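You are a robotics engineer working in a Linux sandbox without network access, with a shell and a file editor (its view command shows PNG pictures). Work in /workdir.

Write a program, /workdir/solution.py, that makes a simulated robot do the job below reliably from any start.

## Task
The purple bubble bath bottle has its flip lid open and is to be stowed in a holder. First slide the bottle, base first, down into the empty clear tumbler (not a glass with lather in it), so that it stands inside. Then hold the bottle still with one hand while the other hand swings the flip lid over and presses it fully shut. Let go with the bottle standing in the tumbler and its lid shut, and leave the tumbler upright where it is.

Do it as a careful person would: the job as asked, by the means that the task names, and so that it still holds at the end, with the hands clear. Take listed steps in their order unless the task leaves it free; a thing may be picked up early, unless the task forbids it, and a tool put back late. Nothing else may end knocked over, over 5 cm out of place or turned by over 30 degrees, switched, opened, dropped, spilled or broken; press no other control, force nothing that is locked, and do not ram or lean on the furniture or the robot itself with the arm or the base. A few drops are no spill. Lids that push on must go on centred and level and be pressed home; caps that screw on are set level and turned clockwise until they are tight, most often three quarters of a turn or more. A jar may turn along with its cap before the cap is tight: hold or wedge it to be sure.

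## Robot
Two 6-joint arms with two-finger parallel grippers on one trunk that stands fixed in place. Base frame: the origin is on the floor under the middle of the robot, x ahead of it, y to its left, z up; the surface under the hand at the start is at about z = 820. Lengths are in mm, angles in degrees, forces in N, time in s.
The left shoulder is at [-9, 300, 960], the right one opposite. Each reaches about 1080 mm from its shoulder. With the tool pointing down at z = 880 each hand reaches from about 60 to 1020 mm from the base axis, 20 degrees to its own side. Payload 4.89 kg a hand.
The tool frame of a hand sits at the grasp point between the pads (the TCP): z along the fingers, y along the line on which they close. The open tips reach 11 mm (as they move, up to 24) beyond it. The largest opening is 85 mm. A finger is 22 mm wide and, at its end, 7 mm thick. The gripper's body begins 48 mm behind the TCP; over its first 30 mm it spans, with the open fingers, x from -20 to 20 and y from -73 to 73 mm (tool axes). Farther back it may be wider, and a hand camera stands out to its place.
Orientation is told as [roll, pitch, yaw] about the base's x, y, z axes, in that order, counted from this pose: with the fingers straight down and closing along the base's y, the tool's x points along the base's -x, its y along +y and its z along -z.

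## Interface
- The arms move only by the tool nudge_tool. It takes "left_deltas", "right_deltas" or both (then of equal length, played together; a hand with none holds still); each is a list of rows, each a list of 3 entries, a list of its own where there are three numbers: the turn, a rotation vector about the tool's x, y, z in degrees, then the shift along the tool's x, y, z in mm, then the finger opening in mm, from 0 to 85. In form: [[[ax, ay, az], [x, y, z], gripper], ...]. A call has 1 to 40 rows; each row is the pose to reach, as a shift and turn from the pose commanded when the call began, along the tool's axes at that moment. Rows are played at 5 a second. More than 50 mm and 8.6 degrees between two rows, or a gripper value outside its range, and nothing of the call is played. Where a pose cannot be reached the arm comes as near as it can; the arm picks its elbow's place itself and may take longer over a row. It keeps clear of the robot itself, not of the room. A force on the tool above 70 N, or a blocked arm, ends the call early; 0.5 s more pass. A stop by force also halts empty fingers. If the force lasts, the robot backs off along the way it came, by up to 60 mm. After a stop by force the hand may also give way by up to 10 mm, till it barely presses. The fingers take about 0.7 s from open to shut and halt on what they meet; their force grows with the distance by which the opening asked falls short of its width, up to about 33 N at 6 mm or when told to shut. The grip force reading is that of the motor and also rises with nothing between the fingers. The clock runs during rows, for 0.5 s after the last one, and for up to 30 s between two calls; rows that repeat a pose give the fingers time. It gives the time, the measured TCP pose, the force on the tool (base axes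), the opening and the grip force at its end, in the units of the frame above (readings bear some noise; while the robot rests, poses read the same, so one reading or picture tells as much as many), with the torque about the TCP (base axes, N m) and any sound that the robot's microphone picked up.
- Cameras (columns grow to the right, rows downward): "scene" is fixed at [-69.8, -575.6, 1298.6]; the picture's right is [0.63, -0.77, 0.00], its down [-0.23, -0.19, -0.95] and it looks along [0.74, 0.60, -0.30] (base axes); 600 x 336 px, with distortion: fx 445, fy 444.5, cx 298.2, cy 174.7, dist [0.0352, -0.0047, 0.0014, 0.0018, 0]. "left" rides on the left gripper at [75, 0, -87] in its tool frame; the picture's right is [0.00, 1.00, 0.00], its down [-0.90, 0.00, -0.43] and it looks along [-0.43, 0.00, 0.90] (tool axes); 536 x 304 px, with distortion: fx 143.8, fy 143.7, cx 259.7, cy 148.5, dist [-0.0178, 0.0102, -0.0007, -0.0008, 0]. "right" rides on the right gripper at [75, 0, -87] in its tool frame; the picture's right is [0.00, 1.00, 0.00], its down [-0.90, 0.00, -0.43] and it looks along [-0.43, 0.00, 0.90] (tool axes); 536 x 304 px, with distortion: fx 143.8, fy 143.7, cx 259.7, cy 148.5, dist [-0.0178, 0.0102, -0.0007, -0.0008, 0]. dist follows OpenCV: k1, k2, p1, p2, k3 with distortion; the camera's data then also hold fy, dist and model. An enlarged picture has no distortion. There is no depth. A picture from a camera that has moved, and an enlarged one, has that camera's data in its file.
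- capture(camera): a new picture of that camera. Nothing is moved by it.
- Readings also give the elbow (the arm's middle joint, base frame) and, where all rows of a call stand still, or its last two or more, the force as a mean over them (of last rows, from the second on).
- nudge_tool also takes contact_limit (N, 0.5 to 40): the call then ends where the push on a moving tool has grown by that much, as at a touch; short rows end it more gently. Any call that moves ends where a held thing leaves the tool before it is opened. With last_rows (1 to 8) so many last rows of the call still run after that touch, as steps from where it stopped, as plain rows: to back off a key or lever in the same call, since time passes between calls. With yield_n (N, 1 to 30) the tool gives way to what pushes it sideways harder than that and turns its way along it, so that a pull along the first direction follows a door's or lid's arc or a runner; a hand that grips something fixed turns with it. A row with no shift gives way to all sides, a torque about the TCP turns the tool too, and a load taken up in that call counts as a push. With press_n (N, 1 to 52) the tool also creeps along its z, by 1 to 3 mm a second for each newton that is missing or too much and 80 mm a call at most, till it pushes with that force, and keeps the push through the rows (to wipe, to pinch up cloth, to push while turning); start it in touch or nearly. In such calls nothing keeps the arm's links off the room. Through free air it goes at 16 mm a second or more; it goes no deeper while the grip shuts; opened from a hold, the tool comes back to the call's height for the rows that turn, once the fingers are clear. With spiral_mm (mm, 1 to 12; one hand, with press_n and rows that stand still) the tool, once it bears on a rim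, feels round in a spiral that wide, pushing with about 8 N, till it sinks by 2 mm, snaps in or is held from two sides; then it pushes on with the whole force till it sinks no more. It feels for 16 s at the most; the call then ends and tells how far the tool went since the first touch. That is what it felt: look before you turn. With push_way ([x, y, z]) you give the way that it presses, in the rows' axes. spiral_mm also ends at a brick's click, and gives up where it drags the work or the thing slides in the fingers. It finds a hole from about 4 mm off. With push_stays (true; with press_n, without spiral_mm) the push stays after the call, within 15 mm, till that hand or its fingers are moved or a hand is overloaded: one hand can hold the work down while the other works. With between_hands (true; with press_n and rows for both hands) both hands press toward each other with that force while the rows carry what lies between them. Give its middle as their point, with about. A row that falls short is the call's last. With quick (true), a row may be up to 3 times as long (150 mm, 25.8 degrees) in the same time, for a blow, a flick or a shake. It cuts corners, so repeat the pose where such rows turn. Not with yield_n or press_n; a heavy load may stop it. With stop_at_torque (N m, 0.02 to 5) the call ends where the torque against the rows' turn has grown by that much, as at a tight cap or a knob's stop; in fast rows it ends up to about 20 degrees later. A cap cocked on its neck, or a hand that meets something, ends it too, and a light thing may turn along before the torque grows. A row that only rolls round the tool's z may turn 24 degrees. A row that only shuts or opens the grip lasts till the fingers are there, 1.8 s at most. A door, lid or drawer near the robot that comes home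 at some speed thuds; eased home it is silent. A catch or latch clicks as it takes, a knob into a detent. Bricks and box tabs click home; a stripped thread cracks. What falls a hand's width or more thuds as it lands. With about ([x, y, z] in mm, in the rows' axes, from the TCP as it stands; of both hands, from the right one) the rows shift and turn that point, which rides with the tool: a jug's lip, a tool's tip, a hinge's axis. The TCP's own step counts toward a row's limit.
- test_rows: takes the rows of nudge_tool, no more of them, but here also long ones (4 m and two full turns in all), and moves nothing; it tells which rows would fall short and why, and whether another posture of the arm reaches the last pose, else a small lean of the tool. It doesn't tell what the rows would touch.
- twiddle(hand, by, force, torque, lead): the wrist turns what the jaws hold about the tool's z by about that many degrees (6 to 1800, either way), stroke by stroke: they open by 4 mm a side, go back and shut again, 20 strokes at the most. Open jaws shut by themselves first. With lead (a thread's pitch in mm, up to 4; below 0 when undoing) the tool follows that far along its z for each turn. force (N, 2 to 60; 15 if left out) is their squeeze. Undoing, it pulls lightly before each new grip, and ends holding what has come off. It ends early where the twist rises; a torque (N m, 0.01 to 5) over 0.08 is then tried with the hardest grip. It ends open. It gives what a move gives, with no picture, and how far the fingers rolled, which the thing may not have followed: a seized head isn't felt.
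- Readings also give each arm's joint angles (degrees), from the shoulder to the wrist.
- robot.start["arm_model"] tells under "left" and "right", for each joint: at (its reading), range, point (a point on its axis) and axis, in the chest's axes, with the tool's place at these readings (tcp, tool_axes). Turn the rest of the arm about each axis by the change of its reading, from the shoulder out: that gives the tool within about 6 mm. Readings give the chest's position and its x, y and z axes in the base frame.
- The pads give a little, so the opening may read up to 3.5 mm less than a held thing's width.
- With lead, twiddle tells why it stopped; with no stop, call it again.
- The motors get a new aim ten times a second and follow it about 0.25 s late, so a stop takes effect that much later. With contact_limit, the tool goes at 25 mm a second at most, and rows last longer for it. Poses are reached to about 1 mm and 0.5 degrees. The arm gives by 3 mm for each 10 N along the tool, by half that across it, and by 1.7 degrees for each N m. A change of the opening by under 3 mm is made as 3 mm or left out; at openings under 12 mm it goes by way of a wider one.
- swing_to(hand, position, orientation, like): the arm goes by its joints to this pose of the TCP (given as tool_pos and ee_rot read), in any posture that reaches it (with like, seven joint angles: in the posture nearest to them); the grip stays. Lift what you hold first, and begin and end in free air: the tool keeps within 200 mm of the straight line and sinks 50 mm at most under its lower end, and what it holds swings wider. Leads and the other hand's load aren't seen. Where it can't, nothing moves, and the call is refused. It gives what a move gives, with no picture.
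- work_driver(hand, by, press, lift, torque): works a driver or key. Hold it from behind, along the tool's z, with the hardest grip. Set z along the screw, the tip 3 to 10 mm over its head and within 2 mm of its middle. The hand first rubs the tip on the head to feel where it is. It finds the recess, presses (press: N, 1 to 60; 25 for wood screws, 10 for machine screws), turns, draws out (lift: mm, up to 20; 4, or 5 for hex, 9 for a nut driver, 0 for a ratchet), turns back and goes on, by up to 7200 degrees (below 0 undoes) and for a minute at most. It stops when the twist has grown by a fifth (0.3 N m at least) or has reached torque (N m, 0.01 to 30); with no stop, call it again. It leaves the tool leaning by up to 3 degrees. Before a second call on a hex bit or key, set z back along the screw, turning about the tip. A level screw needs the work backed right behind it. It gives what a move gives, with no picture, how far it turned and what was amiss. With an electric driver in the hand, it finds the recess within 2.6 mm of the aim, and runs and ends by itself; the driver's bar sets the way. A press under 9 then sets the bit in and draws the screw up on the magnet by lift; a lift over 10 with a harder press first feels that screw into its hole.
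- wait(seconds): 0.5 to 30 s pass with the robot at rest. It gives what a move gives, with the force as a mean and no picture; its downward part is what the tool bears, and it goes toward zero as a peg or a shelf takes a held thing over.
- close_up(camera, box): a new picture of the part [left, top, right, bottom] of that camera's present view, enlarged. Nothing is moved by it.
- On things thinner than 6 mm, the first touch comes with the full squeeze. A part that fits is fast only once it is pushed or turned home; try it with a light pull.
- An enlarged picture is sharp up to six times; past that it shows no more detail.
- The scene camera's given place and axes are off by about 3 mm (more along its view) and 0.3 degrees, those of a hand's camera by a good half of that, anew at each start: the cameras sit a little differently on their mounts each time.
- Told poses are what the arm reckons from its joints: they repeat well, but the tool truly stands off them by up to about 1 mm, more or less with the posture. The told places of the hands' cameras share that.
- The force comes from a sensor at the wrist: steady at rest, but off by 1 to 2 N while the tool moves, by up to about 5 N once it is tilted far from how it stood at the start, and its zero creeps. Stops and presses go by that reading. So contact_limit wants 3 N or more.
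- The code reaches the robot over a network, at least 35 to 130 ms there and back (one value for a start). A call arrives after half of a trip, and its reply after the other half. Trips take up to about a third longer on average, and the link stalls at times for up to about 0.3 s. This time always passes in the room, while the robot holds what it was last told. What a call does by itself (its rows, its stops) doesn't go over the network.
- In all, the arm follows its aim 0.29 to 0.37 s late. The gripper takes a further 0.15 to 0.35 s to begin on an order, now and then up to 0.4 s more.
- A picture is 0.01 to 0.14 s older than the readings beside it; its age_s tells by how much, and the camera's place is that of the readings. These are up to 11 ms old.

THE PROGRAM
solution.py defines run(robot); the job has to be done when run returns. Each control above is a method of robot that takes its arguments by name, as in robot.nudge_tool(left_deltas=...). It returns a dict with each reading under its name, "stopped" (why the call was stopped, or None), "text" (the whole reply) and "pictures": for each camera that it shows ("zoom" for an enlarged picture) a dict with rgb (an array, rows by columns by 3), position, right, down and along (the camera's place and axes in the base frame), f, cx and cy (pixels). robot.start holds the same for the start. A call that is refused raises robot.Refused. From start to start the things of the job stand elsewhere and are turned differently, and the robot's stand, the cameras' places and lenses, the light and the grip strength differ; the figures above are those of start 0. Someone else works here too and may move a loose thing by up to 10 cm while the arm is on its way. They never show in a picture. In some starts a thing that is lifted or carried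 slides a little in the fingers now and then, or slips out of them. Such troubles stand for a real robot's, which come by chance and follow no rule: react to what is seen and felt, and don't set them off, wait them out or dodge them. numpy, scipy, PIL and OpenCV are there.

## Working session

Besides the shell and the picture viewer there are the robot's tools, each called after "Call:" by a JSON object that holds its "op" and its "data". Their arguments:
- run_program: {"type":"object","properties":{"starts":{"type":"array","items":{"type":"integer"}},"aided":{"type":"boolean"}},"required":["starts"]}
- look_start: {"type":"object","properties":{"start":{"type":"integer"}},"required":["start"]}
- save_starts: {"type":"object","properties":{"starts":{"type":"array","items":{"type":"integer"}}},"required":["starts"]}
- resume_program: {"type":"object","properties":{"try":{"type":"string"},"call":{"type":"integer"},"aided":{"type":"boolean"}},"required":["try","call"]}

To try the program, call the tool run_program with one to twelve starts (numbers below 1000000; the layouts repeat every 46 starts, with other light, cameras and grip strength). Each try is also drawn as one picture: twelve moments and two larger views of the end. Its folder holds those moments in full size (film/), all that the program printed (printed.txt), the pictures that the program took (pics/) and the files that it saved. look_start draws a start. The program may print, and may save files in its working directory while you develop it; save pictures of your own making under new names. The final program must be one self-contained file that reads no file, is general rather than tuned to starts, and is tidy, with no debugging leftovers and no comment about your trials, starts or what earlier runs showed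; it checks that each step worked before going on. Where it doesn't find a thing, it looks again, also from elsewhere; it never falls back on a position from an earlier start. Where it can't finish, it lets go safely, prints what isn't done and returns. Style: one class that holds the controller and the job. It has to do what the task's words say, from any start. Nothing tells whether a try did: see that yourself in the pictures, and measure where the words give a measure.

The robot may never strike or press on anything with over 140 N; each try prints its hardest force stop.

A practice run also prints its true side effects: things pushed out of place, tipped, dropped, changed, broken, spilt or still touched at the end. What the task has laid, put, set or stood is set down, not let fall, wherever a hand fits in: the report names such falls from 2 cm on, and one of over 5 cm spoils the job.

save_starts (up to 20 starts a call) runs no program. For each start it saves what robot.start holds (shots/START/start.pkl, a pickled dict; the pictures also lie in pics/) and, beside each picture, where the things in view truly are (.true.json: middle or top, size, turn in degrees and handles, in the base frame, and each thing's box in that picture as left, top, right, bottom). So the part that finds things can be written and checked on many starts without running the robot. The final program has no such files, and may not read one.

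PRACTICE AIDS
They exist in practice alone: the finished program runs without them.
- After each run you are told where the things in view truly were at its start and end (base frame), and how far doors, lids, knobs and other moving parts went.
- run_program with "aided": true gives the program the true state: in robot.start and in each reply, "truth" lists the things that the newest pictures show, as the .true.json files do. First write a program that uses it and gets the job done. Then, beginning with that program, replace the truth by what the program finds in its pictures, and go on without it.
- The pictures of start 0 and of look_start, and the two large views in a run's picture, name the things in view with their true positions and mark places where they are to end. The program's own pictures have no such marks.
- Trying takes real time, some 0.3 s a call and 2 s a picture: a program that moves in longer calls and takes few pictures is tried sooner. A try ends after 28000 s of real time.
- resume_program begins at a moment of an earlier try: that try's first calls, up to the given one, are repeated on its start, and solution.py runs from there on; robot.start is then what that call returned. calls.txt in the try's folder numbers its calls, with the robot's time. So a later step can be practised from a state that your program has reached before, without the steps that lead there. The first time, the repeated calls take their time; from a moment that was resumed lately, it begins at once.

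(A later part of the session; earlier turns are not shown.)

```bash
cd /workdir; sed -n 420,850p dev/main.py
```

```text
        if "dist" in view:
            k1, k2, p1, p2 = view["dist"][:4]
            x, y = np.clip(x, -4, 4), np.clip(y, -4, 4)
            r2 = np.minimum(x * x + y * y, 5)
            gain = 1 + k1 * r2 + k2 * r2 * r2
            x, y = (x * gain + 2 * p1 * x * y + p2 * (r2 + 2 * x * x),
                    y * gain + 2 * p2 * x * y + p1 * (r2 + 2 * y * y))
        pixels = np.stack([view["cx"] + view["f"] * x, view["cy"] + view.get("fy", view["f"]) * y], -1)
        return np.clip(pixels, -999, 1999).astype(np.float32)

    @staticmethod
    def rays(view, pixels):
        matrix = np.array([[view["f"], 0, view["cx"]], [0, view["fy"], view["cy"]], [0, 0, 1]])
        flat = cv2.undistortPoints(pixels.reshape(-1, 1, 2).astype(float), matrix, view["dist"]).reshape(pixels.shape)
        return flat[..., :1] * view["right"] + flat[..., 1:] * view["down"] + view["along"]

    def sample(self, view, points, outside=np.nan):
        return cv2.remap(view["tone"], self.project(view, points), None, cv2.INTER_LINEAR,
                         borderMode=cv2.BORDER_CONSTANT, borderValue=(outside,) * 4)

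    @staticmethod
    def unblocked(eye, points, solid):
        """Which points the eye sees past this solid."""
        sight, centres = unit(points - eye), solid[:, :3] - eye
        along = np.clip(sight @ centres.T, 0, norm(points - eye, axis=1)[:, None])
        return ((centres ** 2).sum(1) - 2 * along * (sight @ centres.T) + along ** 2 > solid[:, 3] ** 2).all(1)

    def clearest(self, views, solid, count):
        """The views that show the most of this solid."""
        def worth(view):
            pixels = self.project(view, solid[:, :3])
            shown = ((pixels > 0) & (pixels < view["rgb"].shape[1::-1])).all(1)
            shown &= self.unblocked(view["position"], solid[:, :3], view["arms"])
            return shown.mean() ** 2 * view["f"] / norm(solid[:, :3].mean(0) - view["position"])
        return sorted(views, key=worth)[-count:]

    # ------------------------------------------------------------------ fitting shapes to pictures

    def part_seen(self, eye, points, lid_angle, beyond=150):
        """The part of the bottle that the eye meets first on its way through each point (bottle's frame)."""
        march = points[:, None] + unit(points - eye)[:, None] * np.arange(-180, beyond, 1.5)[:, None]
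        cell = np.clip(np.rint(march + (40, 25, 1)).astype(int), 0, np.array(self.parts.shape) - 1)
        part = self.parts[cell[..., 0], cell[..., 1], cell[..., 2]]
        x, y, z = placed(inv(self.lid_frame(lid_angle)), march).transpose(2, 0, 1)
        part[(x * x + y * y < CAP_RADIUS ** 2) & (z > LID_UNDER) & (z < LID_TOP)] = LID
        return part[np.arange(len(part)), (part > NOTHING).argmax(1)]

    def bottle_edges(self, eye, bottle, lid_angle, lid_only=False):
        """Points on the edges that the bottle shows to this eye, the way across each, and its kind."""
        eye = placed(inv(bottle), eye)
        curves = [(placed(self.lid_frame(lid_angle), ring(CAP_RADIUS, level, 25)), LID)
                  for level in (LID_UNDER, LID_TOP)] + ([] if lid_only else self.curves)
        points = np.vstack([(curve[1:] + curve[:-1]) / 2 for curve, _ in curves])
        across = np.cross(np.vstack([np.diff(curve, axis=0) for curve, _ in curves]), points - eye)
        owner = np.concatenate([np.full(len(curve) - 1, part) for curve, part in curves])
        if not lid_only:
            slope = (self.normals * (self.surface - eye)).sum(-1)
            horizon = np.nonzero(slope[:, 1:] * slope[:, :-1] < 0)
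            points, across = np.vstack([points, self.surface[horizon]]), np.vstack([across, self.normals[horizon]])
            owner = np.r_[owner, np.full(len(horizon[0]), PURPLE)]
        sight = unit(points - eye)
        across = unit(across - sight * (across * sight).sum(1, keepdims=True))
        before, after = (self.part_seen(eye, points + side * across, lid_angle) for side in (-1.5, 1.5))
        low, high = np.minimum(before, after), np.maximum(before, after)
        facing = (unit(points * (1, 2.6, 0)) * sight).sum(1) < -0.15
        keep = (low != high) & np.select([owner == PURPLE, owner == LABEL],
                                         [low == NOTHING, (low == PURPLE) & (high == LABEL) & facing], high == owner)
        across[after == PURPLE] *= -1
        kind = np.where((before == PURPLE) | (after == PURPLE), PURPLE_EDGE, PLAIN_EDGE)
        return placed(bottle, points[keep]), across[keep] @ bottle[:3, :3].T, kind[keep]

    def rim_edges(self, eye, rim, bottle):
        outward = ring(1, 0, 61)[1:]
        points = rim[:3] + rim[3] * outward
        across = unit(np.cross(np.cross(UP, outward), points - eye))
        keep = np.ones(len(points), bool)
        if bottle is not None:
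            local = inv(bottle)
            keep = self.part_seen(placed(local, eye), placed(local, points), self.lid_angle) == NOTHING
        return points[keep], across[keep], np.full(keep.sum(), DARK_LINE)

    def edge_evidence(self, view, points, across, kind, offsets):
        """How clearly the picture shows an edge of the right kind at each offset from each point."""
        profile = self.sample(view, points[:, None] + across[:, None] * offsets[:, None])
        seen = np.isfinite(profile).all((1, 2)) & self.unblocked(view["position"], points, view["arms"])
        profile, reach = np.nan_to_num(profile), offsets[-1] - 5
        pixel = norm(points.mean(0) - view["position"]) / view["f"]
        width = max(0.5, reach / 12, 0.7 * pixel) / (offsets[1] - offsets[0])
        step = ndimage.gaussian_filter1d(profile, width, axis=1, order=1, mode="nearest") * width * 2.5
        grey = profile[..., :3].mean(-1)
        dip = np.subtract(*(ndimage.gaussian_filter1d(grey, width * k, axis=1, mode="nearest") for k in (3, 1)))
        purple = ndimage.uniform_filter1d(profile[..., 3], 10, axis=1, mode="nearest")
        inner, outer = np.roll(purple, 7, 1), np.roll(purple, -7, 1)
        strength = np.choose(kind[:, None], [
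            np.sqrt((step[..., :3] ** 2).mean(-1)) * (1 - np.maximum(inner, outer)) / 0.12,
            (step[..., 1] - 0.4 * step[..., 3]) * (0.4 + 0.6 * inner) * (1 - outer) / 0.2,
            (dip - 0.3 * abs(step[..., 1])) / 0.03])
        peak = (strength >= np.roll(strength, 1, 1)) & (strength > np.maximum(np.roll(strength, -1, 1), 0))
        return (peak & seen[:, None] & (abs(offsets) <= reach)) * strength ** 2 / (1 + strength ** 2), seen

    def align(self, views, bottle=None, play=(1,) * 6, rim=None, rim_play=(20, 20, 0.5, 0.2), reaches=(14, 8, 5, 3)):
        """Fit the bottle's pose and the tumbler's rim (x, y, z, radius) to the edges in these views.

        play tells how far each may be off, in mm and degrees. Each camera may be a little off too.
        Returns both, the share of their edges that was found, and the views with their cameras put right.
        """
        target = rim[:3] if bottle is None else bottle[:3, 3]
        slack = [(2 + 0.003 * norm(view["position"] - target)) * (1 if view["camera"] in SIDE else 2) for view in views]
        stiffness = np.r_[play[:3], np.radians(play[3:]), rim_play, np.repeat(slack, 3)] ** -2.0
        total = np.zeros(len(stiffness))
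        fit = {"bottle": bottle, "rim": rim, "views": views, "bottle_match": 0.0, "rim_match": 0.0}
        for reach in reaches:
            offsets, rows = np.arange(-reach - 5, reach + 5.01, 0.4), []
            middle = None if bottle is None else placed(fit["bottle"], (0, 0, GRIP_HEIGHT))
            for index, view in enumerate(fit["views"]):
                edges = [] if bottle is None else [self.bottle_edges(view["position"], fit["bottle"], self.lid_angle)]
                edges += [] if rim is None else [self.rim_edges(view["position"], fit["rim"], fit["bottle"])]
                points, across, kind = map(np.concatenate, zip(*edges))
                if not len(points):
                    continue
                slopes, on_rim = np.zeros((len(points), len(total))), kind == DARK_LINE
                if bottle is not None:
                    slopes[~on_rim, :6] = np.c_[across, np.cross(points - middle, across)][~on_rim]
                if rim is not None:
                    slopes[on_rim, 6:10] = np.c_[across, (across * unit(points - fit["rim"][:3])).sum(1)][on_rim]
                slopes[:, 10 + 3 * index:13 + 3 * index] = -across
                rows.append((slopes, kind, *self.edge_evidence(view, points, across, kind, offsets)))
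            if not rows:
                break
            slopes, kind, evidence, seen = map(np.concatenate, zip(*rows))
            trust = np.where(kind == PLAIN_EDGE, 0.2 if reach > 6 else 0.6, 1)[:, None] * evidence ** 2
            change = np.zeros(len(total))
            for blur in reach * np.geomspace(0.6, 0.22, 10):
                near = trust * np.exp(-0.5 * ((offsets - (slopes @ change)[:, None]) / blur) ** 2)
                mass = near.sum(1) + 1e-9
                weight = mass / (mass + 0.3) / (blur ** 2 + 1) / 2
                change = np.linalg.solve(slopes.T @ (slopes * weight[:, None]) + np.diag(stiffness),
                                         slopes.T @ (weight * (near @ offsets) / mass) - stiffness * total)
            total += change
            if bottle is not None:
                fit["bottle"] = rigid(middle + change[:3], np.degrees(change[3:6])) @ rigid(-middle) @ fit["bottle"]
            if rim is not None:
                fit["rim"] = rim + total[6:10]
            fit["views"] = [dict(view, position=view["position"] + shift)
                            for view, shift in zip(views, total[10:].reshape(-1, 3))]
            found = (evidence * (abs(offsets - (slopes @ change)[:, None]) < 1.3)).max(1)
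            for name, own in (("bottle_match", kind != DARK_LINE), ("rim_match", kind == DARK_LINE)):
                fit[name] = found[own].sum() / (seen[own].sum() + 20)
        return fit

    def best_fit(self, views, guesses, play, **options):
        """Try each guess at the bottle's pose roughly, then finish the one that matches best."""
        if len(guesses) > 1:
            fits = [self.align(views, guess, play, reaches=(20, 11, 6)) for guess in guesses]
            guesses = [max(fits, key=lambda fit: fit["bottle_match"])["bottle"]]
        return self.align(views, guesses[0], play, **options)

    def measure_lid(self, fit):
        """The lid's angle at which its outline matches the pictures best."""
        angles, offsets, scores = np.arange(0, 151, 5.0), np.arange(-7, 7.01, 0.4), []
        for angle in angles:
            found, count = 0.0, 10
            for view in fit["views"]:
                edges = self.bottle_edges(view["position"], fit["bottle"], angle, lid_only=True)
                if len(edges[0]):
                    evidence, seen = self.edge_evidence(view, *edges, offsets)
                    found += (evidence * np.exp(-0.5 * (offsets / 1.3) ** 2)).max(1).sum()
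                    count += seen.sum()
            scores.append(found / count)
        self.lid_scores = scores
        return angles[np.argmax(scores)]

    # ------------------------------------------------------------------ finding things

    @staticmethod
    def level_grid(height, step):
        x, y = np.meshgrid(np.arange(150, 1200, step), np.arange(-800, 900, step))
        return np.stack([x, y, np.full(x.shape, height)], -1).astype(float)

    @staticmethod
    def peaks(grid, maps, count, near=None):
        """The places where the best third of these maps agrees most."""
        score = np.sort(maps, 0)[-max(2, len(maps) // 3):].mean(0)
        if near is not None:
            score[norm(grid[..., :2] - near[:2], axis=-1) > 160] = -1
        places = []
        for _ in range(count):
            places.append(grid[np.unravel_index(score.argmax(), score.shape)])
            score[norm(grid - places[-1], axis=-1) < 50] = -1
        return places

    def rim_places(self, views, count, near=None):
        """Places where a thin dark ring of the tumbler's size lies at the height of its rim."""
        step, maps = 3, []
        grid = self.level_grid(RIM_HEIGHT, step)

        def shifted(image, way):
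            matrix = np.float32([[1, 0, way[0] / step], [0, 1, way[1] / step]])
            return cv2.warpAffine(image, matrix, image.shape[::-1], borderMode=cv2.BORDER_REPLICATE)

        for view in views:
            grey, votes = self.sample(view, grid)[..., :3].mean(-1), 0
            for way in ring(1, 0, 25)[:12]:
                dark = np.minimum(shifted(grey, 7 * way), shifted(grey, -7 * way)) - grey
                dark = np.nan_to_num(np.clip(dark / 0.08, 0, 1))
                votes = votes + shifted(dark, RIM_RADIUS * way) + shifted(dark, -RIM_RADIUS * way)
            maps.append(cv2.dilate(votes, np.ones((3, 3))))
        return self.peaks(grid, maps, count, near)

    def purple_places(self, views, height, count):
        """Places where a purple patch as large as the bottle's shoulder lies at this height."""
        grid = self.level_grid(height, 5)
        patches = [self.sample(view, grid, 0)[..., 3] for view in views]
        maps = [cv2.GaussianBlur(patch, (0, 0), 3.2) - cv2.GaussianBlur(patch, (0, 0), 9) for patch in patches]
        return self.peaks(grid, maps, count)

    def has_lather(self, views, rim):
        """Lather is whiter than the counter around the glass, which an empty glass lets show through."""
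        inside = np.stack([ring(radius, -72, 24) for radius in (4, 10, 16)]) + rim[:3]
        around = np.stack([ring(radius, -91, 24) for radius in (50, 58, 66)]) + rim[:3]
        tones = [[self.sample(view, points, 0) for points in (inside, around)] for view in views]
        tints = np.median([[tone[..., 2] - tone[..., 0] for tone in pair] for pair in tones], axis=(2, 3))
        return np.median(tints[:, 0] - tints[:, 1]) > 0.13

    def find_tumbler(self, views):
        """Of the rings in sight, take the clearest one that tops an empty glass of the tumbler's size."""
        fits = []
        for place in self.rim_places(views, 3, near=self.rim):
            glass = balls(np.vstack([ring(RIM_RADIUS, -depth, 12) for depth in (0, 85)]) + place, 0)
            shown = self.clearest(views, glass, 7)
            rim = self.align(shown, rim=np.r_[place, RIM_RADIUS], rim_play=(20, 20, 15, 4))["rim"]
            if abs(rim[2] - RIM_HEIGHT) < 9 and abs(rim[3] - RIM_RADIUS) < 2.5:
                if self.rim is not None or not self.has_lather(shown, rim):
                    fits.append(self.align(shown, rim=np.r_[rim[:2], RIM_HEIGHT, RIM_RADIUS], reaches=(6, 4)))
        best = max(fits, key=lambda fit: fit["rim_match"], default=None)
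        if best is None or best["rim_match"] < 0.8 * MATCHED:
            raise RuntimeError("the tumbler is not in sight")
        self.rim = best["rim"]

    def bottle_guesses(self, views):
        """Sets of poses that the bottle may have: standing, in the tumbler, or lying on a broad face."""
        for place in self.purple_places(views, COUNTER + 132, 2):
            if norm(place[:2] - self.rim[:2]) > 50:
                yield [rigid((*place[:2], COUNTER), yaw * UP) for yaw in range(0, 360, 45)], (25, 25, 1, 0.3, 0.3, 30)
        yield [rigid((*self.rim[:2], SEATED), yaw * UP) @ rigid(turn=(lean, 0, 0))
               for yaw in range(0, 360, 45) for lean in (-12, 0, 12)], (4, 4, 10, 4, 4, 30)
        for place in self.purple_places(views, COUNTER + 30, 3):
            lying = [rigid((*place[:2], COUNTER + 21), yaw * UP) @ rigid(turn=(face, 0, 0)) @ rigid(-128 * UP)
                     for yaw in range(0, 360, 30) for face in (90, -90)]
            yield lying, (25, 25, 5, 4, 4, 25)

    def find_bottle(self, views):
        fits = []
        for guesses, play in self.bottle_guesses(views):
            shown = self.clearest(views, np.vstack([self.bottle_solid(guess)[::8] for guess in guesses]), 5)
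            fits.append(self.best_fit(shown, guesses, play))
            if fits[-1]["bottle_match"] > 1.5 * MATCHED:
                break
        best = max(fits, key=lambda fit: fit["bottle_match"])
        if best["bottle_match"] < MATCHED:
            raise RuntimeError("the bottle is not in sight")
        self.bottle = best["bottle"]
        if self.first_place is None:
            self.first_place = self.bottle[:2, 3]

    def depth_points(self, view, others):
        """Points above the counter, found by trying level after level for each pixel of this view."""
        levels = np.r_[0, np.arange(COUNTER - 24, COUNTER + 290, 8)]
        own = view["tone"][:int(0.62 * len(view["tone"])), :, :3]
        size = own.shape[1::-1]
        pixels = np.stack(np.meshgrid(*map(np.arange, size)), -1)
        rays = self.rays(view, pixels[::4, ::4])
        rays /= np.minimum(rays[..., 2:], -0.05)

        def mean(image):
            return cv2.blur(image, (7, 7))

        def summed(image):
            return cv2.transform(image, np.ones((1, 3), np.float32))

        own_mean = mean(own)
        own_spread = summed(mean(own * own) - own_mean ** 2)
        colours, scores = [np.ascontiguousarray(other["tone"][..., :3]) for other in others], []
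        for level in levels:
            points, alike = view["position"] + rays * (level - view["position"][2]), []
            for other, colour in zip(others, colours):
                lookup = cv2.warpAffine(self.project(other, points), np.float32([[4, 0, 0], [0, 4, 0]]), size,
                                        borderMode=cv2.BORDER_REPLICATE)
                seen = cv2.remap(colour, lookup, None, cv2.INTER_LINEAR, borderMode=cv2.BORDER_REPLICATE)
                seen_mean = mean(seen)
                spread = summed(mean(seen * seen) - seen_mean ** 2 + 0.05 * (seen_mean - own_mean) ** 2)
                alike.append(2 * summed(mean(own * seen) - own_mean * seen_mean) / (own_spread + spread + 0.002))
            scores.append(np.sort(alike, 0)[-3:].mean(0))
        scores = np.array(scores)
        best, height = scores.max(0), levels[scores.argmax(0)]
        rival = np.where(abs(levels[:, None, None] - height) > 35, scores, -1).max(0)
        sure = (best > 0.65) & (best > rival + 0.12) & (height > COUNTER + 25) & (height < levels[-1])
        if not sure.any():
            return np.zeros((0, 3))
        rays = self.rays(view, pixels[sure])
        return view["position"] + rays * ((height[sure] - view["position"][2]) / rays[:, 2])[:, None]

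    def map_clutter(self, views):
        """Everything else that stands on the counter, as columns under the points that three views agree on."""
        views, clouds = [view for view in views if view["camera"] in SIDE], []
        bottle = cKDTree(np.vstack([self.bottle_solid(self.bottle @ rigid(turn=turn * UP))[:, :3] for turn in (0, 180)]))
        for view in views:
            apart = [norm(other["position"] - view["position"]) for other in views]
            unlike = [gap + 400 * norm(other["along"] - view["along"]) + 1e4 * (gap < 50)
                      for gap, other in zip(apart, views)]
            points = self.depth_points(view, [views[index] for index in np.argsort(unlike)[:5]])
            smear = points[:, None] + unit(points - view["position"])[:, None] * np.arange(-30, 61, 10)[:, None]
            clouds.append(points[bottle.query(smear, distance_upper_bound=30)[0].min(1) > 24])
        points = np.vstack(clouds)
        votes = sum(cKDTree(cloud).query(points, distance_upper_bound=10)[0] < 10 for cloud in clouds if len(cloud))
        points = points[votes >= 3]
        points = points[norm(points[:, :2] - self.rim[:2], axis=1) > np.where(points[:, 2] > RIM_HEIGHT + 25, 50, 60)]
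        points = points[cKDTree(self.bottle_solid(self.bottle)[:, :2]).query(points[:, :2])[0] > 14]
        cells, counts = np.unique(np.rint(points / 8), axis=0, return_counts=True)
        tops = cells[counts >= 4] * 8
        columns = np.unique(np.vstack([tops - depth * UP for depth in range(0, 290, 8)]), axis=0)
        self.clutter = cKDTree(columns[columns[:, 2] > COUNTER])

    def survey(self, attempt):
        """Look over the counter from many places, from somewhat different ones at each attempt."""
        views = [self.picture(camera) for camera in CAMERAS]
        hands = sorted(SIDE, key=lambda hand: abs(self.where(hand)[1, 3]))
        for hand in hands:
            self.fingers(hand, SHUT)
        for spot in SURVEY:
            for hand in hands:
                self.travel(hand, self.station(hand, np.add(spot, (0, 0, -25 * (attempt % 2), -5 * (attempt % 3)))))
                views.append(self.picture(hand))
        for hand in hands:
            self.park(hand)
        views.append(self.picture("scene"))
        self.find_tumbler(views)
        self.find_bottle(views)
        self.map_clutter(views)
        for hand, side in SIDE.items():
            self.leeway[hand] = max(self.leeway[hand], side * self.rim[1] + 260, side * self.bottle[1, 3] + 260)

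    def watch(self, hand, target, coming=()):
        """Put a free hand where its camera sees the target from another side than the other hand's does."""
        poses = [self.where(OTHER[hand]), *coming]
        busy = np.vstack([self.arm_solid(OTHER[hand], pose, OPEN, strict=False) for pose in poses])
        things = [busy, self.tumbler_solid(), self.bottle_solid(self.bottle)]
        taken = heading(target - placed(poses[-1], LENS_IN_TOOL))
        straight, options = heading(target - self.base(hand)), []
        marks = target + np.outer((-80, 0, 80), UP)
        for veer, dip, away in product(range(-45, 46, 15), (25, 38, 52), (270, 340, 430, 540)):
            pose = pointing((0, 0, 0), straight + veer, dip + 4)
            eye = target - away * pointing((0, 0, 0), straight + veer, dip)[:3, 2]
            pose[:3, 3] = eye - pose[:3, :3] @ LENS_IN_TOOL
            room = self.room(hand, [pose], SHUT, things)
            if room > 30:
                sights = eye + (marks - eye)[:, None] * np.linspace(0.1, 0.85, 25)[:, None]
                clear = (self.clutter.query(sights)[0].min(1) > 6) & self.unblocked(eye, marks, busy)
                square = abs(np.sin(np.radians(straight + veer - taken)))
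                options.append((4 * (1 - square) + 4 * (1 - clear.mean()) + away / 200 + dip / 30 + abs(veer) / 50
                                + max(0, 70 - room) / 25, len(options), pose))
        for _, _, pose in sorted(options)[:8]:
            if self.route(hand, pose):
                return self.travel(hand, pose)
        raise RuntimeError(f"the {hand} hand has no place to look from")

    # ------------------------------------------------------------------ planning

    @staticmethod
    def tightness(room):
        """What it costs to have only so much room."""
        return np.inf if room < 0 else (max(0, 35 - room) / 12) ** 2

    def awkwardness(self, hand, pose):
        """What it costs to point the fingers aside from where the arm reaches."""
        reach = unit((pose[:3, 3] - self.base(hand))[:2])
        return 3 * (norm(pose[:2, 2]) - pose[:2, 2] @ reach)

    def in_tumbler(self, bottle):
        return norm(bottle[:2, 3] - self.rim[:2]) < 20 and bottle[2, 3] < RIM_HEIGHT - 25

    def lid_path(self, bottle, tool):
        """Poses at which shut fingers, turned like this tool, just touch the lid on its way over."""
        hand = placed(tool, self.hand_solid(SHUT) - (0, 0, 18, 0))
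        backs, path = np.arange(34.0, 3, -1), []
        for angle in np.r_[np.arange(self.lid_angle + 22, 22, -11), 16]:
            lid = bottle @ self.lid_frame(angle)
            x, y, z = (hand[:, :3] @ lid[:3, :3] + (0, -8, LID_TOP)).T
            z = z + backs[:, None]
            apart = np.hypot(np.maximum(np.hypot(x, y + 1) - CAP_RADIUS - 1, 0), z - np.clip(z, LID_UNDER, LID_TOP))
            touching = (apart < hand[:, 3]).any(1)
            if touching[0]:
                return None
            tip = placed(lid, (0, -8, LID_TOP + backs[touching.argmax()] + 1))
            path.append(rigid(tip - 18 * tool[:3, 2]) @ tool)
        return path

    def plan_closing(self, holder, bottle, grip):
        """The cheapest way for the other hand to swing the lid of the bottle so held: its cost and its poses."""
        hand, best = OTHER[holder], (np.inf, None)
        if grip[2, 3] > GRIP_HEIGHT + 25:
            return best
        holding_arm = self.arm_solid(holder, bottle @ grip, self.width(grip), strict=False) - (0, 0, 0, 4)
        straight = heading(bottle[:3, 3] - self.base(hand))
        options = sorted(((90 - dip) / 30 + abs(veer) / 50 + abs(roll) / 90, dip, veer, roll)
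                         for dip, veer, roll in product((90, 72, 55, 40, 28), (0, -25, 25, -50, 50), (0, -90, 90)))
        for cost, dip, veer, roll in options:
            if cost >= best[0]:
                break
            tool = pointing((0, 0, 0), straight + veer, dip, roll)
            if self.arm_solid(hand, rigid(placed(bottle, HINGE + 100 * UP)) @ tool, SHUT) is None:
                continue
            path = self.lid_path(bottle, tool)
            if path is None:
                continue
            path.insert(0, rigid(70 * UP) @ path[0])
            if self.room(hand, self.line(*path[:2], 20), SHUT, [self.bottle_solid(bottle)]) < 3:
                continue
            checked = path[:1] + path[1::3] + [rigid(shift * UP) @ path[-1] for shift in (-12, 60)]
            cost += self.tightness(self.room(hand, checked, SHUT, [holding_arm]) - 8)
            best = min(best, (cost, path), key=COST)
        return best

    def plan_opening(self, holder, bottle, grip):
        """The cheapest way for the other hand to pinch a shut lid by its sides and lift it open: cost and poses."""
        holding_arm = self.arm_solid(holder, bottle @ grip, self.width(grip), strict=False) - (0, 0, 0, 4)
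        best, middle = (np.inf, None), (LID_UNDER + LID_TOP) / 2 * UP
        for dip, bearing, roll in product((90, 75, 60, 48), (90, 270), (0, 180)):
            pinch = pointing((0, 0, 0), bearing, dip, roll) @ rigid(-19.5 * UP)
            path = [bottle @ rigid(placed(self.lid_frame(angle), middle)) @ pinch for angle in range(0, 101, 10)]
            path = [rigid(60 * UP) @ path[0], *path, rigid(70 * UP) @ path[-1]]
```

```bash
cd /workdir; sed -n 850,1274p dev/main.py
```

```text
            path = [rigid(60 * UP) @ path[0], *path, rigid(70 * UP) @ path[-1]]
            room = self.room(OTHER[holder], path[:2] + path[-2:], 62, [holding_arm])
            best = min(best, (self.tightness(room - 8) + (90 - dip) / 20, path), key=COST)
        return best

    def width(self, grip):
        """How thick the bottle is between the fingers."""
        return 2 * norm(self.section(GRIP_HEIGHT)[:2] * grip[:2, 1])

    def spread(self, grip):
        """How far the fingers open to pass the bottle."""
        return min(OPEN, round(self.width(grip)) + 28.0)

    def grips(self, bottle, shapes=CARRYING_GRIPS, lift=0.0):
        """The ways to take hold of the bottle at this pose, cheapest first: cost, hand and the hand's pose on it."""
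        options, solid = [], self.bottle_solid(np.eye(4))
        things = [] if self.in_tumbler(bottle) else [self.tumbler_solid()]
        for height, bearing, dip, roll in shapes:
            grip = pointing(height * UP, bearing, dip, roll) @ rigid(-5 * UP)
            approach, opening = [grip @ rigid(-back * UP) for back in (0, 30, 60, 90)], self.spread(grip)
            tool = bottle @ grip
            poses = [bottle @ pose for pose in approach] + [self.standoff(tool), rigid(lift * UP) @ tool]
            costs = {hand: self.tightness(self.room(hand, poses, opening, things)) for hand in SIDE}
            if np.isfinite(min(costs.values())) and distance(
                    np.vstack([placed(pose, self.hand_solid(opening)) for pose in approach]), solid) > 2:
                options += [(cost + self.awkwardness(hand, tool) + abs(dip - 35) / 12 + 4 * (bearing % 180 > 0),
                             hand, grip) for hand, cost in costs.items() if np.isfinite(cost)]
        return sorted(options, key=COST)

    def plan_holding(self, bottle):
        """The cheapest way to hold the stowed bottle while its lid is shut: cost, hand and grip."""
        best = (np.inf, None, None)
        for cost, hand, grip in self.grips(bottle):
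            if cost >= best[0]:
                break
            best = min(best, (cost + self.plan_closing(hand, bottle, grip)[0], hand, grip), key=COST)
        return best

    def plan_stowing(self, hand, grip):
        """The cheapest pose for the bottle in the tumbler, given this grip: its cost and that pose."""
        options, best = [], (np.inf, None)
        for yaw in range(0, 360, 12):
            bottle = rigid((*self.rim[:2], SEATED), yaw * UP)
            tool = bottle @ grip
            poses = [rigid(rise * UP) @ tool for rise in (120, 60, 0)] + [tool @ rigid(-95 * UP)]
            room = self.room(hand, poses, self.spread(grip), [])
            options.append((self.awkwardness(hand, tool) + self.tightness(room), bottle))
        for cost, bottle in sorted(options, key=COST):
            if cost >= best[0]:
                break
            closing = self.plan_closing(hand, bottle, grip)[0]
            if min(closing, best[0] - cost) > REGRIP_COST:
                closing = min(closing, REGRIP_COST + self.plan_holding(bottle)[0])
            best = min(best, (cost + closing, bottle), key=COST)
        return best

    def plan_taking(self, bottle, stowing_costs):
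        """The cheapest way to take the bottle up from this pose and stow it: cost, hand and grip."""
        best = (np.inf, None, None)
        for cost, hand, grip in self.grips(bottle, lift=LIFT):
            if cost >= best[0]:
                break
            key = (hand, grip.tobytes())
            if key not in stowing_costs:
                stowing_costs[key] = self.plan_stowing(hand, grip)[0]
            best = min(best, (cost + stowing_costs[key], hand, grip), key=COST)
        return best

    def drag_ways(self):
        """Free ways to slide and turn the bottle, as lists of motions; they keep to where the counter is known."""
        middle, solid = placed(self.bottle, 90 * UP), self.bottle_solid(self.bottle)[::3]

        def clearance(motion):
            moved = placed(motion, solid)
            return min(self.clutter.query(moved[:, :3])[0].min(), distance(moved, self.tumbler_solid()) - 10)

        needed, along = min(clearance(np.eye(4)), 20) - 4, unit(self.rim[:2] - self.first_place)
        spots = [middle[:2]] + [self.rim[:2] - back * along + aside * along[::-1] * (1, -1) for aside in (-50, 0, 50)
                                for back in np.arange(140, norm(self.rim[:2] - self.first_place) + 90, 70)]
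        for spot, turn in product(spots, range(-120, 121, 30)):
            goal = rigid((*spot, middle[2]), turn * UP)
            for first in (0, 80, -80):
                halfway = rigid(middle + first * self.bottle[:3, 2] * (1, 1, 0))
                poses = (self.line(rigid(middle), halfway, 15) if first else []) + self.line(halfway, goal, 15)
                way = [pose @ rigid(-middle) for pose in poses]
                if len(way) > 3 and not np.allclose(way[-1], np.eye(4)) \
                        and all(clearance(motion) >= needed for motion in way[::-2]):
                    yield way
                    break

    def plan_dragging(self, stowing_costs):
        """How to drag the bottle to where it can be taken up, or else nearer: cost, hand, grip and way."""
        options, best = [], (np.inf, None, None, None)
        grips = self.grips(self.bottle, DRAGGING_GRIPS)
        for way in self.drag_ways() if grips else ():
            goal = way[-1] @ self.bottle
            reach = min(norm((placed(goal, 170 * UP) - self.base(hand))[:2]) for hand in SIDE)
            cost = min(self.plan_taking(goal, stowing_costs)[0], 20 + reach / 20)
            options.append((cost + len(way) / 10, way))
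        for cost, way in sorted(options, key=COST):
            for grip_cost, hand, grip in grips:
                if cost + grip_cost >= best[0]:
                    break
                poses = [motion @ self.bottle @ grip for motion in way[::-2]]
                poses.append(poses[0] @ rigid(-95 * UP))
                room = self.room(hand, poses, self.spread(grip), [self.tumbler_solid()])
                best = min(best, (cost + grip_cost + self.tightness(room) / 2, hand, grip, way), key=COST)
        return best

    def plan_grip(self):
        """The hand and the grip to go on with, and a way to drag the bottle along if that has to come first.

        The clutter is mapped somewhat too large, so at a pinch the plan may cut into it a little.
        """
        for self.allowance in (0, 6, 12):
            way, stowing_costs = None, {}
            if self.in_tumbler(self.bottle):
                cost, hand, grip = self.plan_holding(self.bottle)
            else:
                cost, hand, grip = self.plan_taking(self.bottle, stowing_costs)
                if hand is None:
                    cost, hand, grip, way = self.plan_dragging(stowing_costs)
            if hand:
                self.plan_cost = cost
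                return hand, grip, way
        raise RuntimeError("there is no room to take hold of the bottle")

    @staticmethod
    def standoff(tool):
        """Where the hand waits above and behind a grip."""
        return rigid(90 * UP * (1 + tool[2, 2] ** 3)) @ tool @ rigid(-110 * UP)

    # ------------------------------------------------------------------ the job

    def check_bottle(self, either_way=False):
        """Look at the bottle again and take its pose from what is seen."""
        standing = self.bottle[2, 2] > 0.99 and not self.in_tumbler(self.bottle)
        views = self.close_ups(self.bottle_solid(self.bottle))
        fits = [self.align(views, self.bottle @ rigid(turn=turn * UP),
                           (10, 10, 1, 0.3, 0.3, 12) if standing else (8, 8, 8, 4, 4, 12))
                for turn in ((0, 180) if either_way else (0,))]
        fit = max(fits, key=lambda fit: fit["bottle_match"])
        if fit["bottle_match"] < MATCHED:
            raise RuntimeError("the bottle is not where it was")
        self.bottle = fit["bottle"]
        return fit

    def inspect(self):
        """Look at the bottle closely with both hands, to tell its front from its back and see how the lid stands."""
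        for hand in SIDE:
            self.watch(hand, placed(self.bottle, 120 * UP))
        self.lid_angle = self.measure_lid(self.check_bottle(either_way=True))

    def check_held(self, with_rim=False):
        """Make sure that the bottle is in the hand, and measure how it sits there."""
        if self.gap(self.holder) < 25:
            self.holder = self.bottle = None
            raise RuntimeError("the bottle is not in the hand")
        solid = np.vstack([self.bottle_solid(self.bottle)] + [self.tumbler_solid()] * with_rim)
        views, play = self.close_ups(solid), (8, 8, 12, 5, 5, 4)
        pivot = self.where(self.holder)
        guesses = [self.bottle @ rigid(-slid * UP) for slid in (0, 22, 44)]
        fit = self.best_fit(views, guesses, play, rim=self.rim if with_rim else None)
        if fit["bottle_match"] < 1.4 * MATCHED:
            guesses = [pivot @ rigid(turn=(0, swung, 0)) @ inv(pivot) @ guess
                       for guess in guesses for swung in (-24, -12, 0, 12, 24)]
            fit = self.best_fit(views, guesses, play, rim=self.rim if with_rim else None)
        if fit["bottle_match"] < MATCHED:
            raise RuntimeError("the bottle cannot be made out in the hand")
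        self.bottle, self.grip = fit["bottle"], inv(fit["bottle"]) @ pivot
        return fit

    def close_on(self, hand, grip):
        """Close a hand on the bottle, looking again on the way in."""
        tool = self.bottle @ grip
        self.park(OTHER[hand])
        self.travel(hand, self.standoff(tool))
        self.fingers(hand, self.spread(grip))
        coming = [rigid(LIFT * UP) @ tool, tool @ rigid(-85 * UP), tool]
        self.watch(OTHER[hand], placed(self.bottle, 110 * UP), coming)
        for back in (85, 0):
            self.check_bottle()
            if norm((self.bottle @ grip - tool)[:3, 3]) > 15:
                raise RuntimeError("the bottle has been moved")
            tool = self.bottle @ grip
            self.way_out = hand, tool @ rigid(-95 * UP), self.spread(grip)
            self.slide(hand, tool @ rigid(-back * UP), 15)
        self.check_bottle()
        if norm((self.bottle @ grip - tool)[:3, 3]) > 8:
            raise RuntimeError("the bottle is not between the fingers")
        self.fingers(hand, SHUT)
        if abs(self.gap(hand) - self.width(grip)) > 6:
            raise RuntimeError("the fingers did not close squarely on the bottle")
        self.holder, self.grip, self.way_out = hand, inv(self.bottle) @ self.where(hand), None
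        self.picked_at = placed(self.bottle, 90 * UP)[:2]

    def take_hold(self):
        """Get a hold on the bottle that serves for the job, dragging it out first if it lies awkwardly."""
        for _ in range(4):
            hand, grip, way = self.plan_grip()
            self.close_on(hand, grip)
            if way is None:
                return
            self.park(OTHER[hand])
            tool = self.where(hand)
            self.play(hand, [rigid(1.5 * UP) @ motion @ tool for motion in way])
            self.let_go()
        raise RuntimeError("the bottle cannot be brought within easy reach")

    def pick_up(self):
        self.slide(self.holder, rigid(LIFT * UP) @ self.where(self.holder), 14)
        self.check_held()
        if self.grip[2, 3] > GRIP_HEIGHT + 42:
            raise RuntimeError("the bottle has slid too far in the fingers")

    def refind_tumbler(self):
        """Search around the tumbler's last place, as someone may have moved it."""
        views, fits = [self.picture(camera) for camera in CAMERAS], []
        for place in self.rim_places(views, 3, near=self.rim):
            shown = self.close_ups(balls(ring(RIM_RADIUS + 10, 0, 12) + place, 0))
            fits.append(self.align(shown, rim=np.r_[place, RIM_RADIUS]))
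        best = max(fits, key=lambda fit: fit["rim_match"])
        if best["rim_match"] < MATCHED:
            raise RuntimeError("the tumbler is not where it was")
        self.rim = best["rim"]

    def go_over_tumbler(self):
        """Carry the bottle upright to a place well above the tumbler, with the other hand watching."""
        hand, target = self.holder, self.plan_stowing(self.holder, self.grip)[1]
        if target is None:
            raise RuntimeError("there is no room to stow the bottle with this grip")
        above = rigid((RIM_HEIGHT + 55 - SEATED) * UP) @ target @ self.grip
        self.park(OTHER[hand])
        self.travel(hand, above)
        self.watch(OTHER[hand], self.rim[:3] + 70 * UP, [target @ self.grip, above])

    def line_up(self):
        """Bring the bottle's base to rest just over the middle of the rim."""
        self.go_over_tumbler()
        for _ in range(8):
            fit = self.check_held(with_rim=True)
            if fit["rim_match"] < MATCHED or norm(fit["rim"][:2] - self.rim[:2]) > 12:
                self.slide(self.holder, rigid(max(0, RIM_HEIGHT + 55 - self.bottle[2, 3]) * UP) @ self.where(self.holder))
                self.refind_tumbler()
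                self.go_over_tumbler()
                continue
            self.rim = fit["rim"]
            goal = rigid(self.rim[:3] + 14 * UP, heading(self.bottle[:3, 0]) * UP)
            error = inv(goal) @ self.bottle
            if norm(error[:3, 3] * (1, 0.6, 0.2)) < 1.2 and norm(turn_of(error)) < 1.2:
                return
            self.slide(self.holder, goal @ self.grip, 10)
        raise RuntimeError("the bottle does not come to rest over the tumbler")

    def lower(self, depth, force):
        """Feel straight down with the holding hand; True if it touched."""
        return self.slide(self.holder, rigid(-depth * UP) @ self.where(self.holder), 5, contact_limit=force)

    def seat(self):
        """Set the bottle upright and rock it a little under a light push until it sinks no further."""
        if self.bottle[2, 2] < np.cos(np.radians(3)):
            self.slide(self.holder, rigid(self.bottle[:3, 3], heading(self.bottle[:3, 0]) * UP) @ self.grip, 5,
                       contact_limit=8)
        for _ in range(4):
            height, in_tool = self.bottle[2, 3], inv(self.grip)
            steps = [rigid(turn=angle * in_tool[:3, 0]) for angle in (1.5, 3, 1.5, 0, -1.5, -3, -1.5, 0) * 2 + (0, 0)]
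            self.nudge(self.holder, steps, press_n=20, push_way=(-self.where(self.holder)[2, :3]).tolist(),
                       about=placed(in_tool, 8 * UP).tolist())
            if self.bottle[2, 3] > height - 0.7:
                break

    def insert(self):
        """Slide the bottle base first into the tumbler until that carries it."""
        for _ in range(3):
            self.line_up()
            touched = self.lower(self.bottle[2, 3] - COUNTER - 5, 6)
            fit = self.check_held(with_rim=True)
            if touched and self.in_tumbler(self.bottle) and fit["rim_match"] > 0.6 * MATCHED:
                self.rim = fit["rim"]
                return
            self.slide(self.holder, rigid((RIM_HEIGHT + 45 - self.bottle[2, 3]) * UP) @ self.where(self.holder), 10)
        raise RuntimeError("the bottle does not go into the tumbler")

    def open_lid(self):
        """Lift a lid that has fallen shut too early, so that it can be shut in its turn."""
        hand, path = OTHER[self.holder], self.plan_opening(self.holder, self.bottle, self.grip)[1]
        if path is None:
            return
        lookout, planned = self.where(hand), self.bottle
        self.travel(hand, path[0])
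        self.fingers(hand, 62.0)
        self.check_held()
        path = [rigid(placed(self.bottle, HINGE) - placed(planned, HINGE)) @ pose for pose in path]
        self.slide(hand, path[1], 10)
        self.fingers(hand, SHUT)
        self.nudge(hand, [inv(path[1]) @ pose for pose in path[2:-1]])
        self.fingers(hand, 62.0)
        self.slide(hand, path[-1])
        self.fingers(hand, SHUT)
        self.lid_angle, self.clicked = LID_AJAR, False
        self.travel(hand, lookout)
        self.lid_angle = self.measure_lid(self.check_held())

    def swing_lid(self, force):
        """Swing the lid over with the free hand's shut fingers and press it home."""
        hand, path = OTHER[self.holder], self.plan_closing(self.holder, self.bottle, self.grip)[1]
        if path is None:
            raise RuntimeError("this grip leaves no room to swing the lid")
        lookout = self.where(hand)
        self.travel(hand, path[0])
        self.check_held()
        path = self.lid_path(self.bottle, rigid(turn=turn_of(path[0]))) or path[1:]
        self.slide(hand, path[0], 12)
        self.play(hand, path[1:])
        self.slide(hand, rigid(-25 * self.bottle[:3, 2]) @ self.where(hand), 3, contact_limit=5)
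        self.nudge(hand, [np.eye(4)] * 10, press_n=force,
                   push_way=(-self.bottle[:3, 2] @ self.where(hand)[:3, :3]).tolist())
        self.slide(hand, rigid(60 * UP) @ self.where(hand))
        self.lid_angle, self.pressed = 0.0, True
        self.travel(hand, lookout)

    def shut_lid(self):
        """Shut the lid, first taking a new hold if this one is in the way. It is shut once that is heard and seen."""
        self.lid_angle = self.measure_lid(self.check_held())
        if self.plan_closing(self.holder, self.bottle, self.grip)[1] is None:
            self.let_go()
            self.check_bottle()
            self.take_hold()
        if self.lid_angle < 30 and not self.pressed:
            self.open_lid()
        for force in (15, 22, 28):
            self.swing_lid(force)
            self.lid_angle = self.measure_lid(self.check_held())
            if self.lid_angle <= 5 and self.clicked:
                break
        if self.lid_angle > 5:
            raise RuntimeError("the lid does not stay shut")

    def back_out(self):
        """Open the hand that is around the bottle and draw it straight back."""
        (hand, pose, opening), self.way_out = self.way_out, None
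        self.fingers(hand, opening)
        self.slide(hand, pose, 15)

    def let_go(self):
        hand, self.holder = self.holder, None
        self.way_out = hand, self.where(hand) @ rigid(-95 * UP), self.spread(self.grip)
        self.back_out()

    def set_down(self):
        """Stand the bottle back on the counter where it was taken, turned so that the hand has room."""
        hand, height = self.holder, max(self.bottle[2, 3] - COUNTER, 20)
        if norm(self.bottle[:2, 3] - self.picked_at) > 40:
            self.park(OTHER[hand])
            height = LIFT
        options = []
        for turn in range(-90, 91, 15):
            tool = rigid((*self.picked_at, COUNTER), (heading(self.bottle[:3, 0]) + turn) * UP) @ self.grip
            poses = [rigid(height * UP) @ tool, tool, tool @ rigid(-95 * UP)]
            room = self.room(hand, poses, self.spread(self.grip), [self.tumbler_solid()])
            options.append((self.tightness(room + 6) + abs(turn) / 8, poses[0]))
        self.travel(hand, min(options, key=COST)[1])
        self.lower(height + 60, 5)

    def clear_hands(self):
        """Put the bottle down safely if it is in the air, let go, and take both arms up."""
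        if self.holder and self.gap(self.holder) < 25:
            self.holder = self.bottle = None
        if self.holder:
            if not self.in_tumbler(self.bottle) and self.bottle_solid(self.bottle)[:, 2].min() > COUNTER + 12:
                self.set_down()
            self.let_go()
        if self.way_out:
            self.back_out()
        for hand in sorted(SIDE, key=lambda hand: -self.where(hand)[2, 3]):
            self.park(hand)

    def stowed(self):
        return self.bottle is not None and self.in_tumbler(self.bottle) and self.bottle[2, 2] > np.cos(np.radians(9))

    def finished(self):
        return self.stowed() and self.pressed and self.lid_angle <= 5

    def attempt(self, number):
        """Go on with the job from wherever it stands."""
        if not self.holder:
            self.survey(number)
            self.inspect()
            if self.finished():
                return
            self.take_hold()
            if not self.in_tumbler(self.bottle):
                self.pick_up()
        if not self.in_tumbler(self.bottle):
            self.insert()
        self.seat()
        self.shut_lid()
        self.let_go()
        self.lid_angle = self.measure_lid(self.check_bottle())
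        if not self.finished():
            raise RuntimeError("the bottle does not stand shut in the tumbler")

    def went_well(self, step, *arguments):
        try:
            step(*arguments)
        except (RuntimeError, self.robot.Refused) as trouble:
            print(f"Setback: {trouble}.")
            return False
        return True

    def run(self):
        for number in range(ATTEMPTS):
            done = self.went_well(self.attempt, number)
            if not self.went_well(self.clear_hands):
                self.went_well(self.clear_hands)
            if done:
                print("Done: the bottle stands in the tumbler with its lid shut.")
                return
        if not self.stowed():
            print("Not done: the bottle is not known to stand in the tumbler.")
        print("Not done: the lid is not known to be pressed shut.")


def run(robot):
    BottleStower(robot).run()
```

```bash
cd /workdir; cat dev/wrap.py; ls runs/020_start8 runs/020_start8/film; sed -n 1,200p runs/020_start8/calls.txt | cut -c1-170 | tail -52
```

```text
# ---------------- dev logging only
import time, pickle, functools
VERBOSE_DUMP = True
def run(robot):
    TR = {}; LOG = []; N = [0]; t0 = time.time()
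    class Spy:
        Refused = robot.Refused; start = robot.start
        def __getattr__(s, k):
            def f(**kw):
                r = getattr(robot, k)(**kw); N[0] += 1
                for t in r.get('truth', []):
                    o = TR.get(t['name']); TR[t['name']] = t
                    if o and CC and 'size' in t and (t['name'] != 'bubble bath bottle' or not CC[0].holder) and np.linalg.norm(np.subtract(o['centre'], t['centre'])) > 4: LOG.append(f"  !! #{N[0]} {t['name']} {o['centre']} {o['yaw']} -> {t['centre']} {t['yaw']} tilt {t['tilt']}")
                if k == 'nudge_tool':
                    h = 'left' if 'left_deltas' in kw else 'right'; heard = [l for l in r['text'].split('\n') if l.startswith('heard')]
                    if r['stopped'] or heard or len(kw) > 1 or np.linalg.norm(r[h+'_force']) > 9: LOG.append(f"     #{N[0]} {h} {[k for k in kw if 'deltas' not in k]} {r[h+'_tool_pos']} F {r[h+'_force']} gap {r[h+'_finger_gap']} {(r['stopped'] or '')[:75]} {heard}")
                return r
            return f
    CC = []; c = BottleStower(Spy()); CC.append(c); fits = []; dump = []
    f1 = lambda v: np.round(np.array(v, float), 1).tolist()
    def vs():
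        out = ''
        b = TR.get('bubble bath bottle'); t = TR.get('spare tumbler'); l = TR.get('bubble bath bottle flip lid')
        if c.bottle is not None:
            out += f" B {f1(c.bottle[:3,3])} yaw {heading(c.bottle[:3,0]):.0f} tilt {np.degrees(np.arccos(min(1,c.bottle[2,2]))):.1f}"
            if b: out += f" err {f1(placed(c.bottle,87.7*UP)-b['centre'])} {wrapped(heading(c.bottle[:3,0])-b['yaw']):.0f} ttilt {b['tilt']}"
        if c.rim is not None and t: out += f" Terr {f1(c.rim[:2]-t['centre'][:2])}"
        out += f" lid {c.lid_angle:.0f}" + (f"/{l['now']:.0f}" if l else '')
        if c.holder: out += f" grip {f1(c.grip[:3,3])} gap {c.gap(c.holder)}"
        return out
    def wrap(name):
        fn = getattr(c, name)
        def g(*a, **k):
            n0 = len(fits); r = None
            try:
                r = fn(*a, **k); return r
            finally:
                ex = ''
                if name in ('check_bottle', 'check_held', 'refind_tumbler', 'find_bottle', 'find_tumbler'):
                    ex = ' m ' + ' '.join((f"{f['bottle_match']:.2f}" if f['bottle'] is not None else '') + (f"/{f['rim_match']:.2f}" if f['rim'] is not None else '') for f in fits[n0:][-9:])
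                    if len(fits) > n0:
                        f = r if isinstance(r, dict) else fits[-1]
                        dump.append(dict(name=name, call=N[0], bottle=f['bottle'], rim=f['rim'], lid=c.lid_angle, truth=dict(TR), views=[{k: v for k, v in w.items() if k != 'tone'} for w in f['views']], raw=[w['position'] for w in f['raw']]))
                if name == 'measure_lid' and r is not None: ex = f" -> {r} " + ' '.join(f'{100*x:.0f}' for x in c.lid_scores[::2])
                if name == 'plan_grip' and r: ex = f" {r[0]} bearing {heading(r[1][:3,2]):.0f} dip {np.degrees(np.arcsin(-r[1][2,2])):.0f} cost {c.plan_cost:.1f} allow {c.allowance} h {r[1][2,3]:.0f} drag {None if r[2] is None else (f1(placed(r[2][-1]@c.bottle,90*UP)),round(turn_of(r[2][-1])[2]))}"
                LOG.append(f"#{N[0]} t{c.state['t']:.0f} r{time.time()-t0:.0f} {name}{ex}" + (vs() if name not in ('measure_lid', 'plan_grip') else ''))
                del fits[n0:]
                open('log.txt', 'w').write('\n'.join(LOG) + '\n')
        setattr(c, name, g)
    al = c.align
    def spy(views, *a, **k):
        fits.append(dict(al(views, *a, **k), raw=views)); return fits[-1]
    c.align = spy
    for name in ('open_lid', 'close_on', 'find_tumbler', 'find_bottle', 'check_bottle', 'check_held', 'measure_lid', 'plan_grip', 'refind_tumbler', 'seat', 'swing_lid', 'set_down', 'let_go', 'clear_hands', 'attempt'): wrap(name)
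    mc = c.map_clutter
    def mc2(views):
        mc(views); pickle.dump(dict(clutter=c.clutter.data, bottle=c.bottle, rim=c.rim, views=[{k: v for k, v in w.items() if k != 'tone'} for w in views]), open('scene.pkl' if N[0] < 60 else f'scene{N[0]}.pkl', 'wb'))
    c.map_clutter = mc2
    try: c.run()
    finally: pickle.dump(dump, open('fits.pkl', 'wb'))
runs/020_start8:
calls.txt
film
film.png
fits.pkl
log.txt
pics
printed.txt
scene.pkl
solution.py

runs/020_start8/film:
00_0s.png
01_18s.png
02_46s.png
03_84s.png
04_102s.png
05_125s.png
06_162s.png
07_183s.png
08_204s.png
09_258s.png
10_324s.png
11_374s.png
149 225.4 s capture
150 258.0 s nudge_tool
151 263.5 s nudge_tool
152 264.9 s nudge_tool
153 265.0 s close_up
154 265.1 s close_up
155 265.2 s close_up
156 268.4 s nudge_tool
157 270.1 s nudge_tool
158 272.7 s nudge_tool
159 275.5 s nudge_tool
160 275.6 s close_up
161 275.7 s close_up
162 275.8 s close_up
163 278.4 s nudge_tool
164 278.5 s close_up
165 278.6 s close_up
166 278.7 s close_up
167 281.0 s nudge_tool
168 281.1 s close_up
169 281.2 s close_up
170 281.4 s close_up
171 283.7 s nudge_tool
172 288.1 s nudge_tool
173 292.5 s nudge_tool
174 296.9 s nudge_tool
175 301.3 s nudge_tool
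176 301.4 s close_up
177 301.5 s close_up
178 301.6 s close_up
179 307.7 s nudge_tool
180 310.9 s nudge_tool
181 313.3 s nudge_tool
182 313.4 s close_up
183 313.5 s close_up
184 313.6 s close_up
185 316.4 s nudge_tool
186 318.8 s nudge_tool
187 321.6 s nudge_tool
188 324.3 s nudge_tool
189 326.1 s nudge_tool
190 328.7 s nudge_tool
191 334.1 s nudge_tool
192 337.1 s nudge_tool
193 337.2 s close_up
194 337.3 s close_up
195 337.4 s close_up
196 340.8 s nudge_tool
197 340.9 s close_up
198 341.0 s close_up
199 341.1 s close_up
200 343.7 s nudge_tool
```

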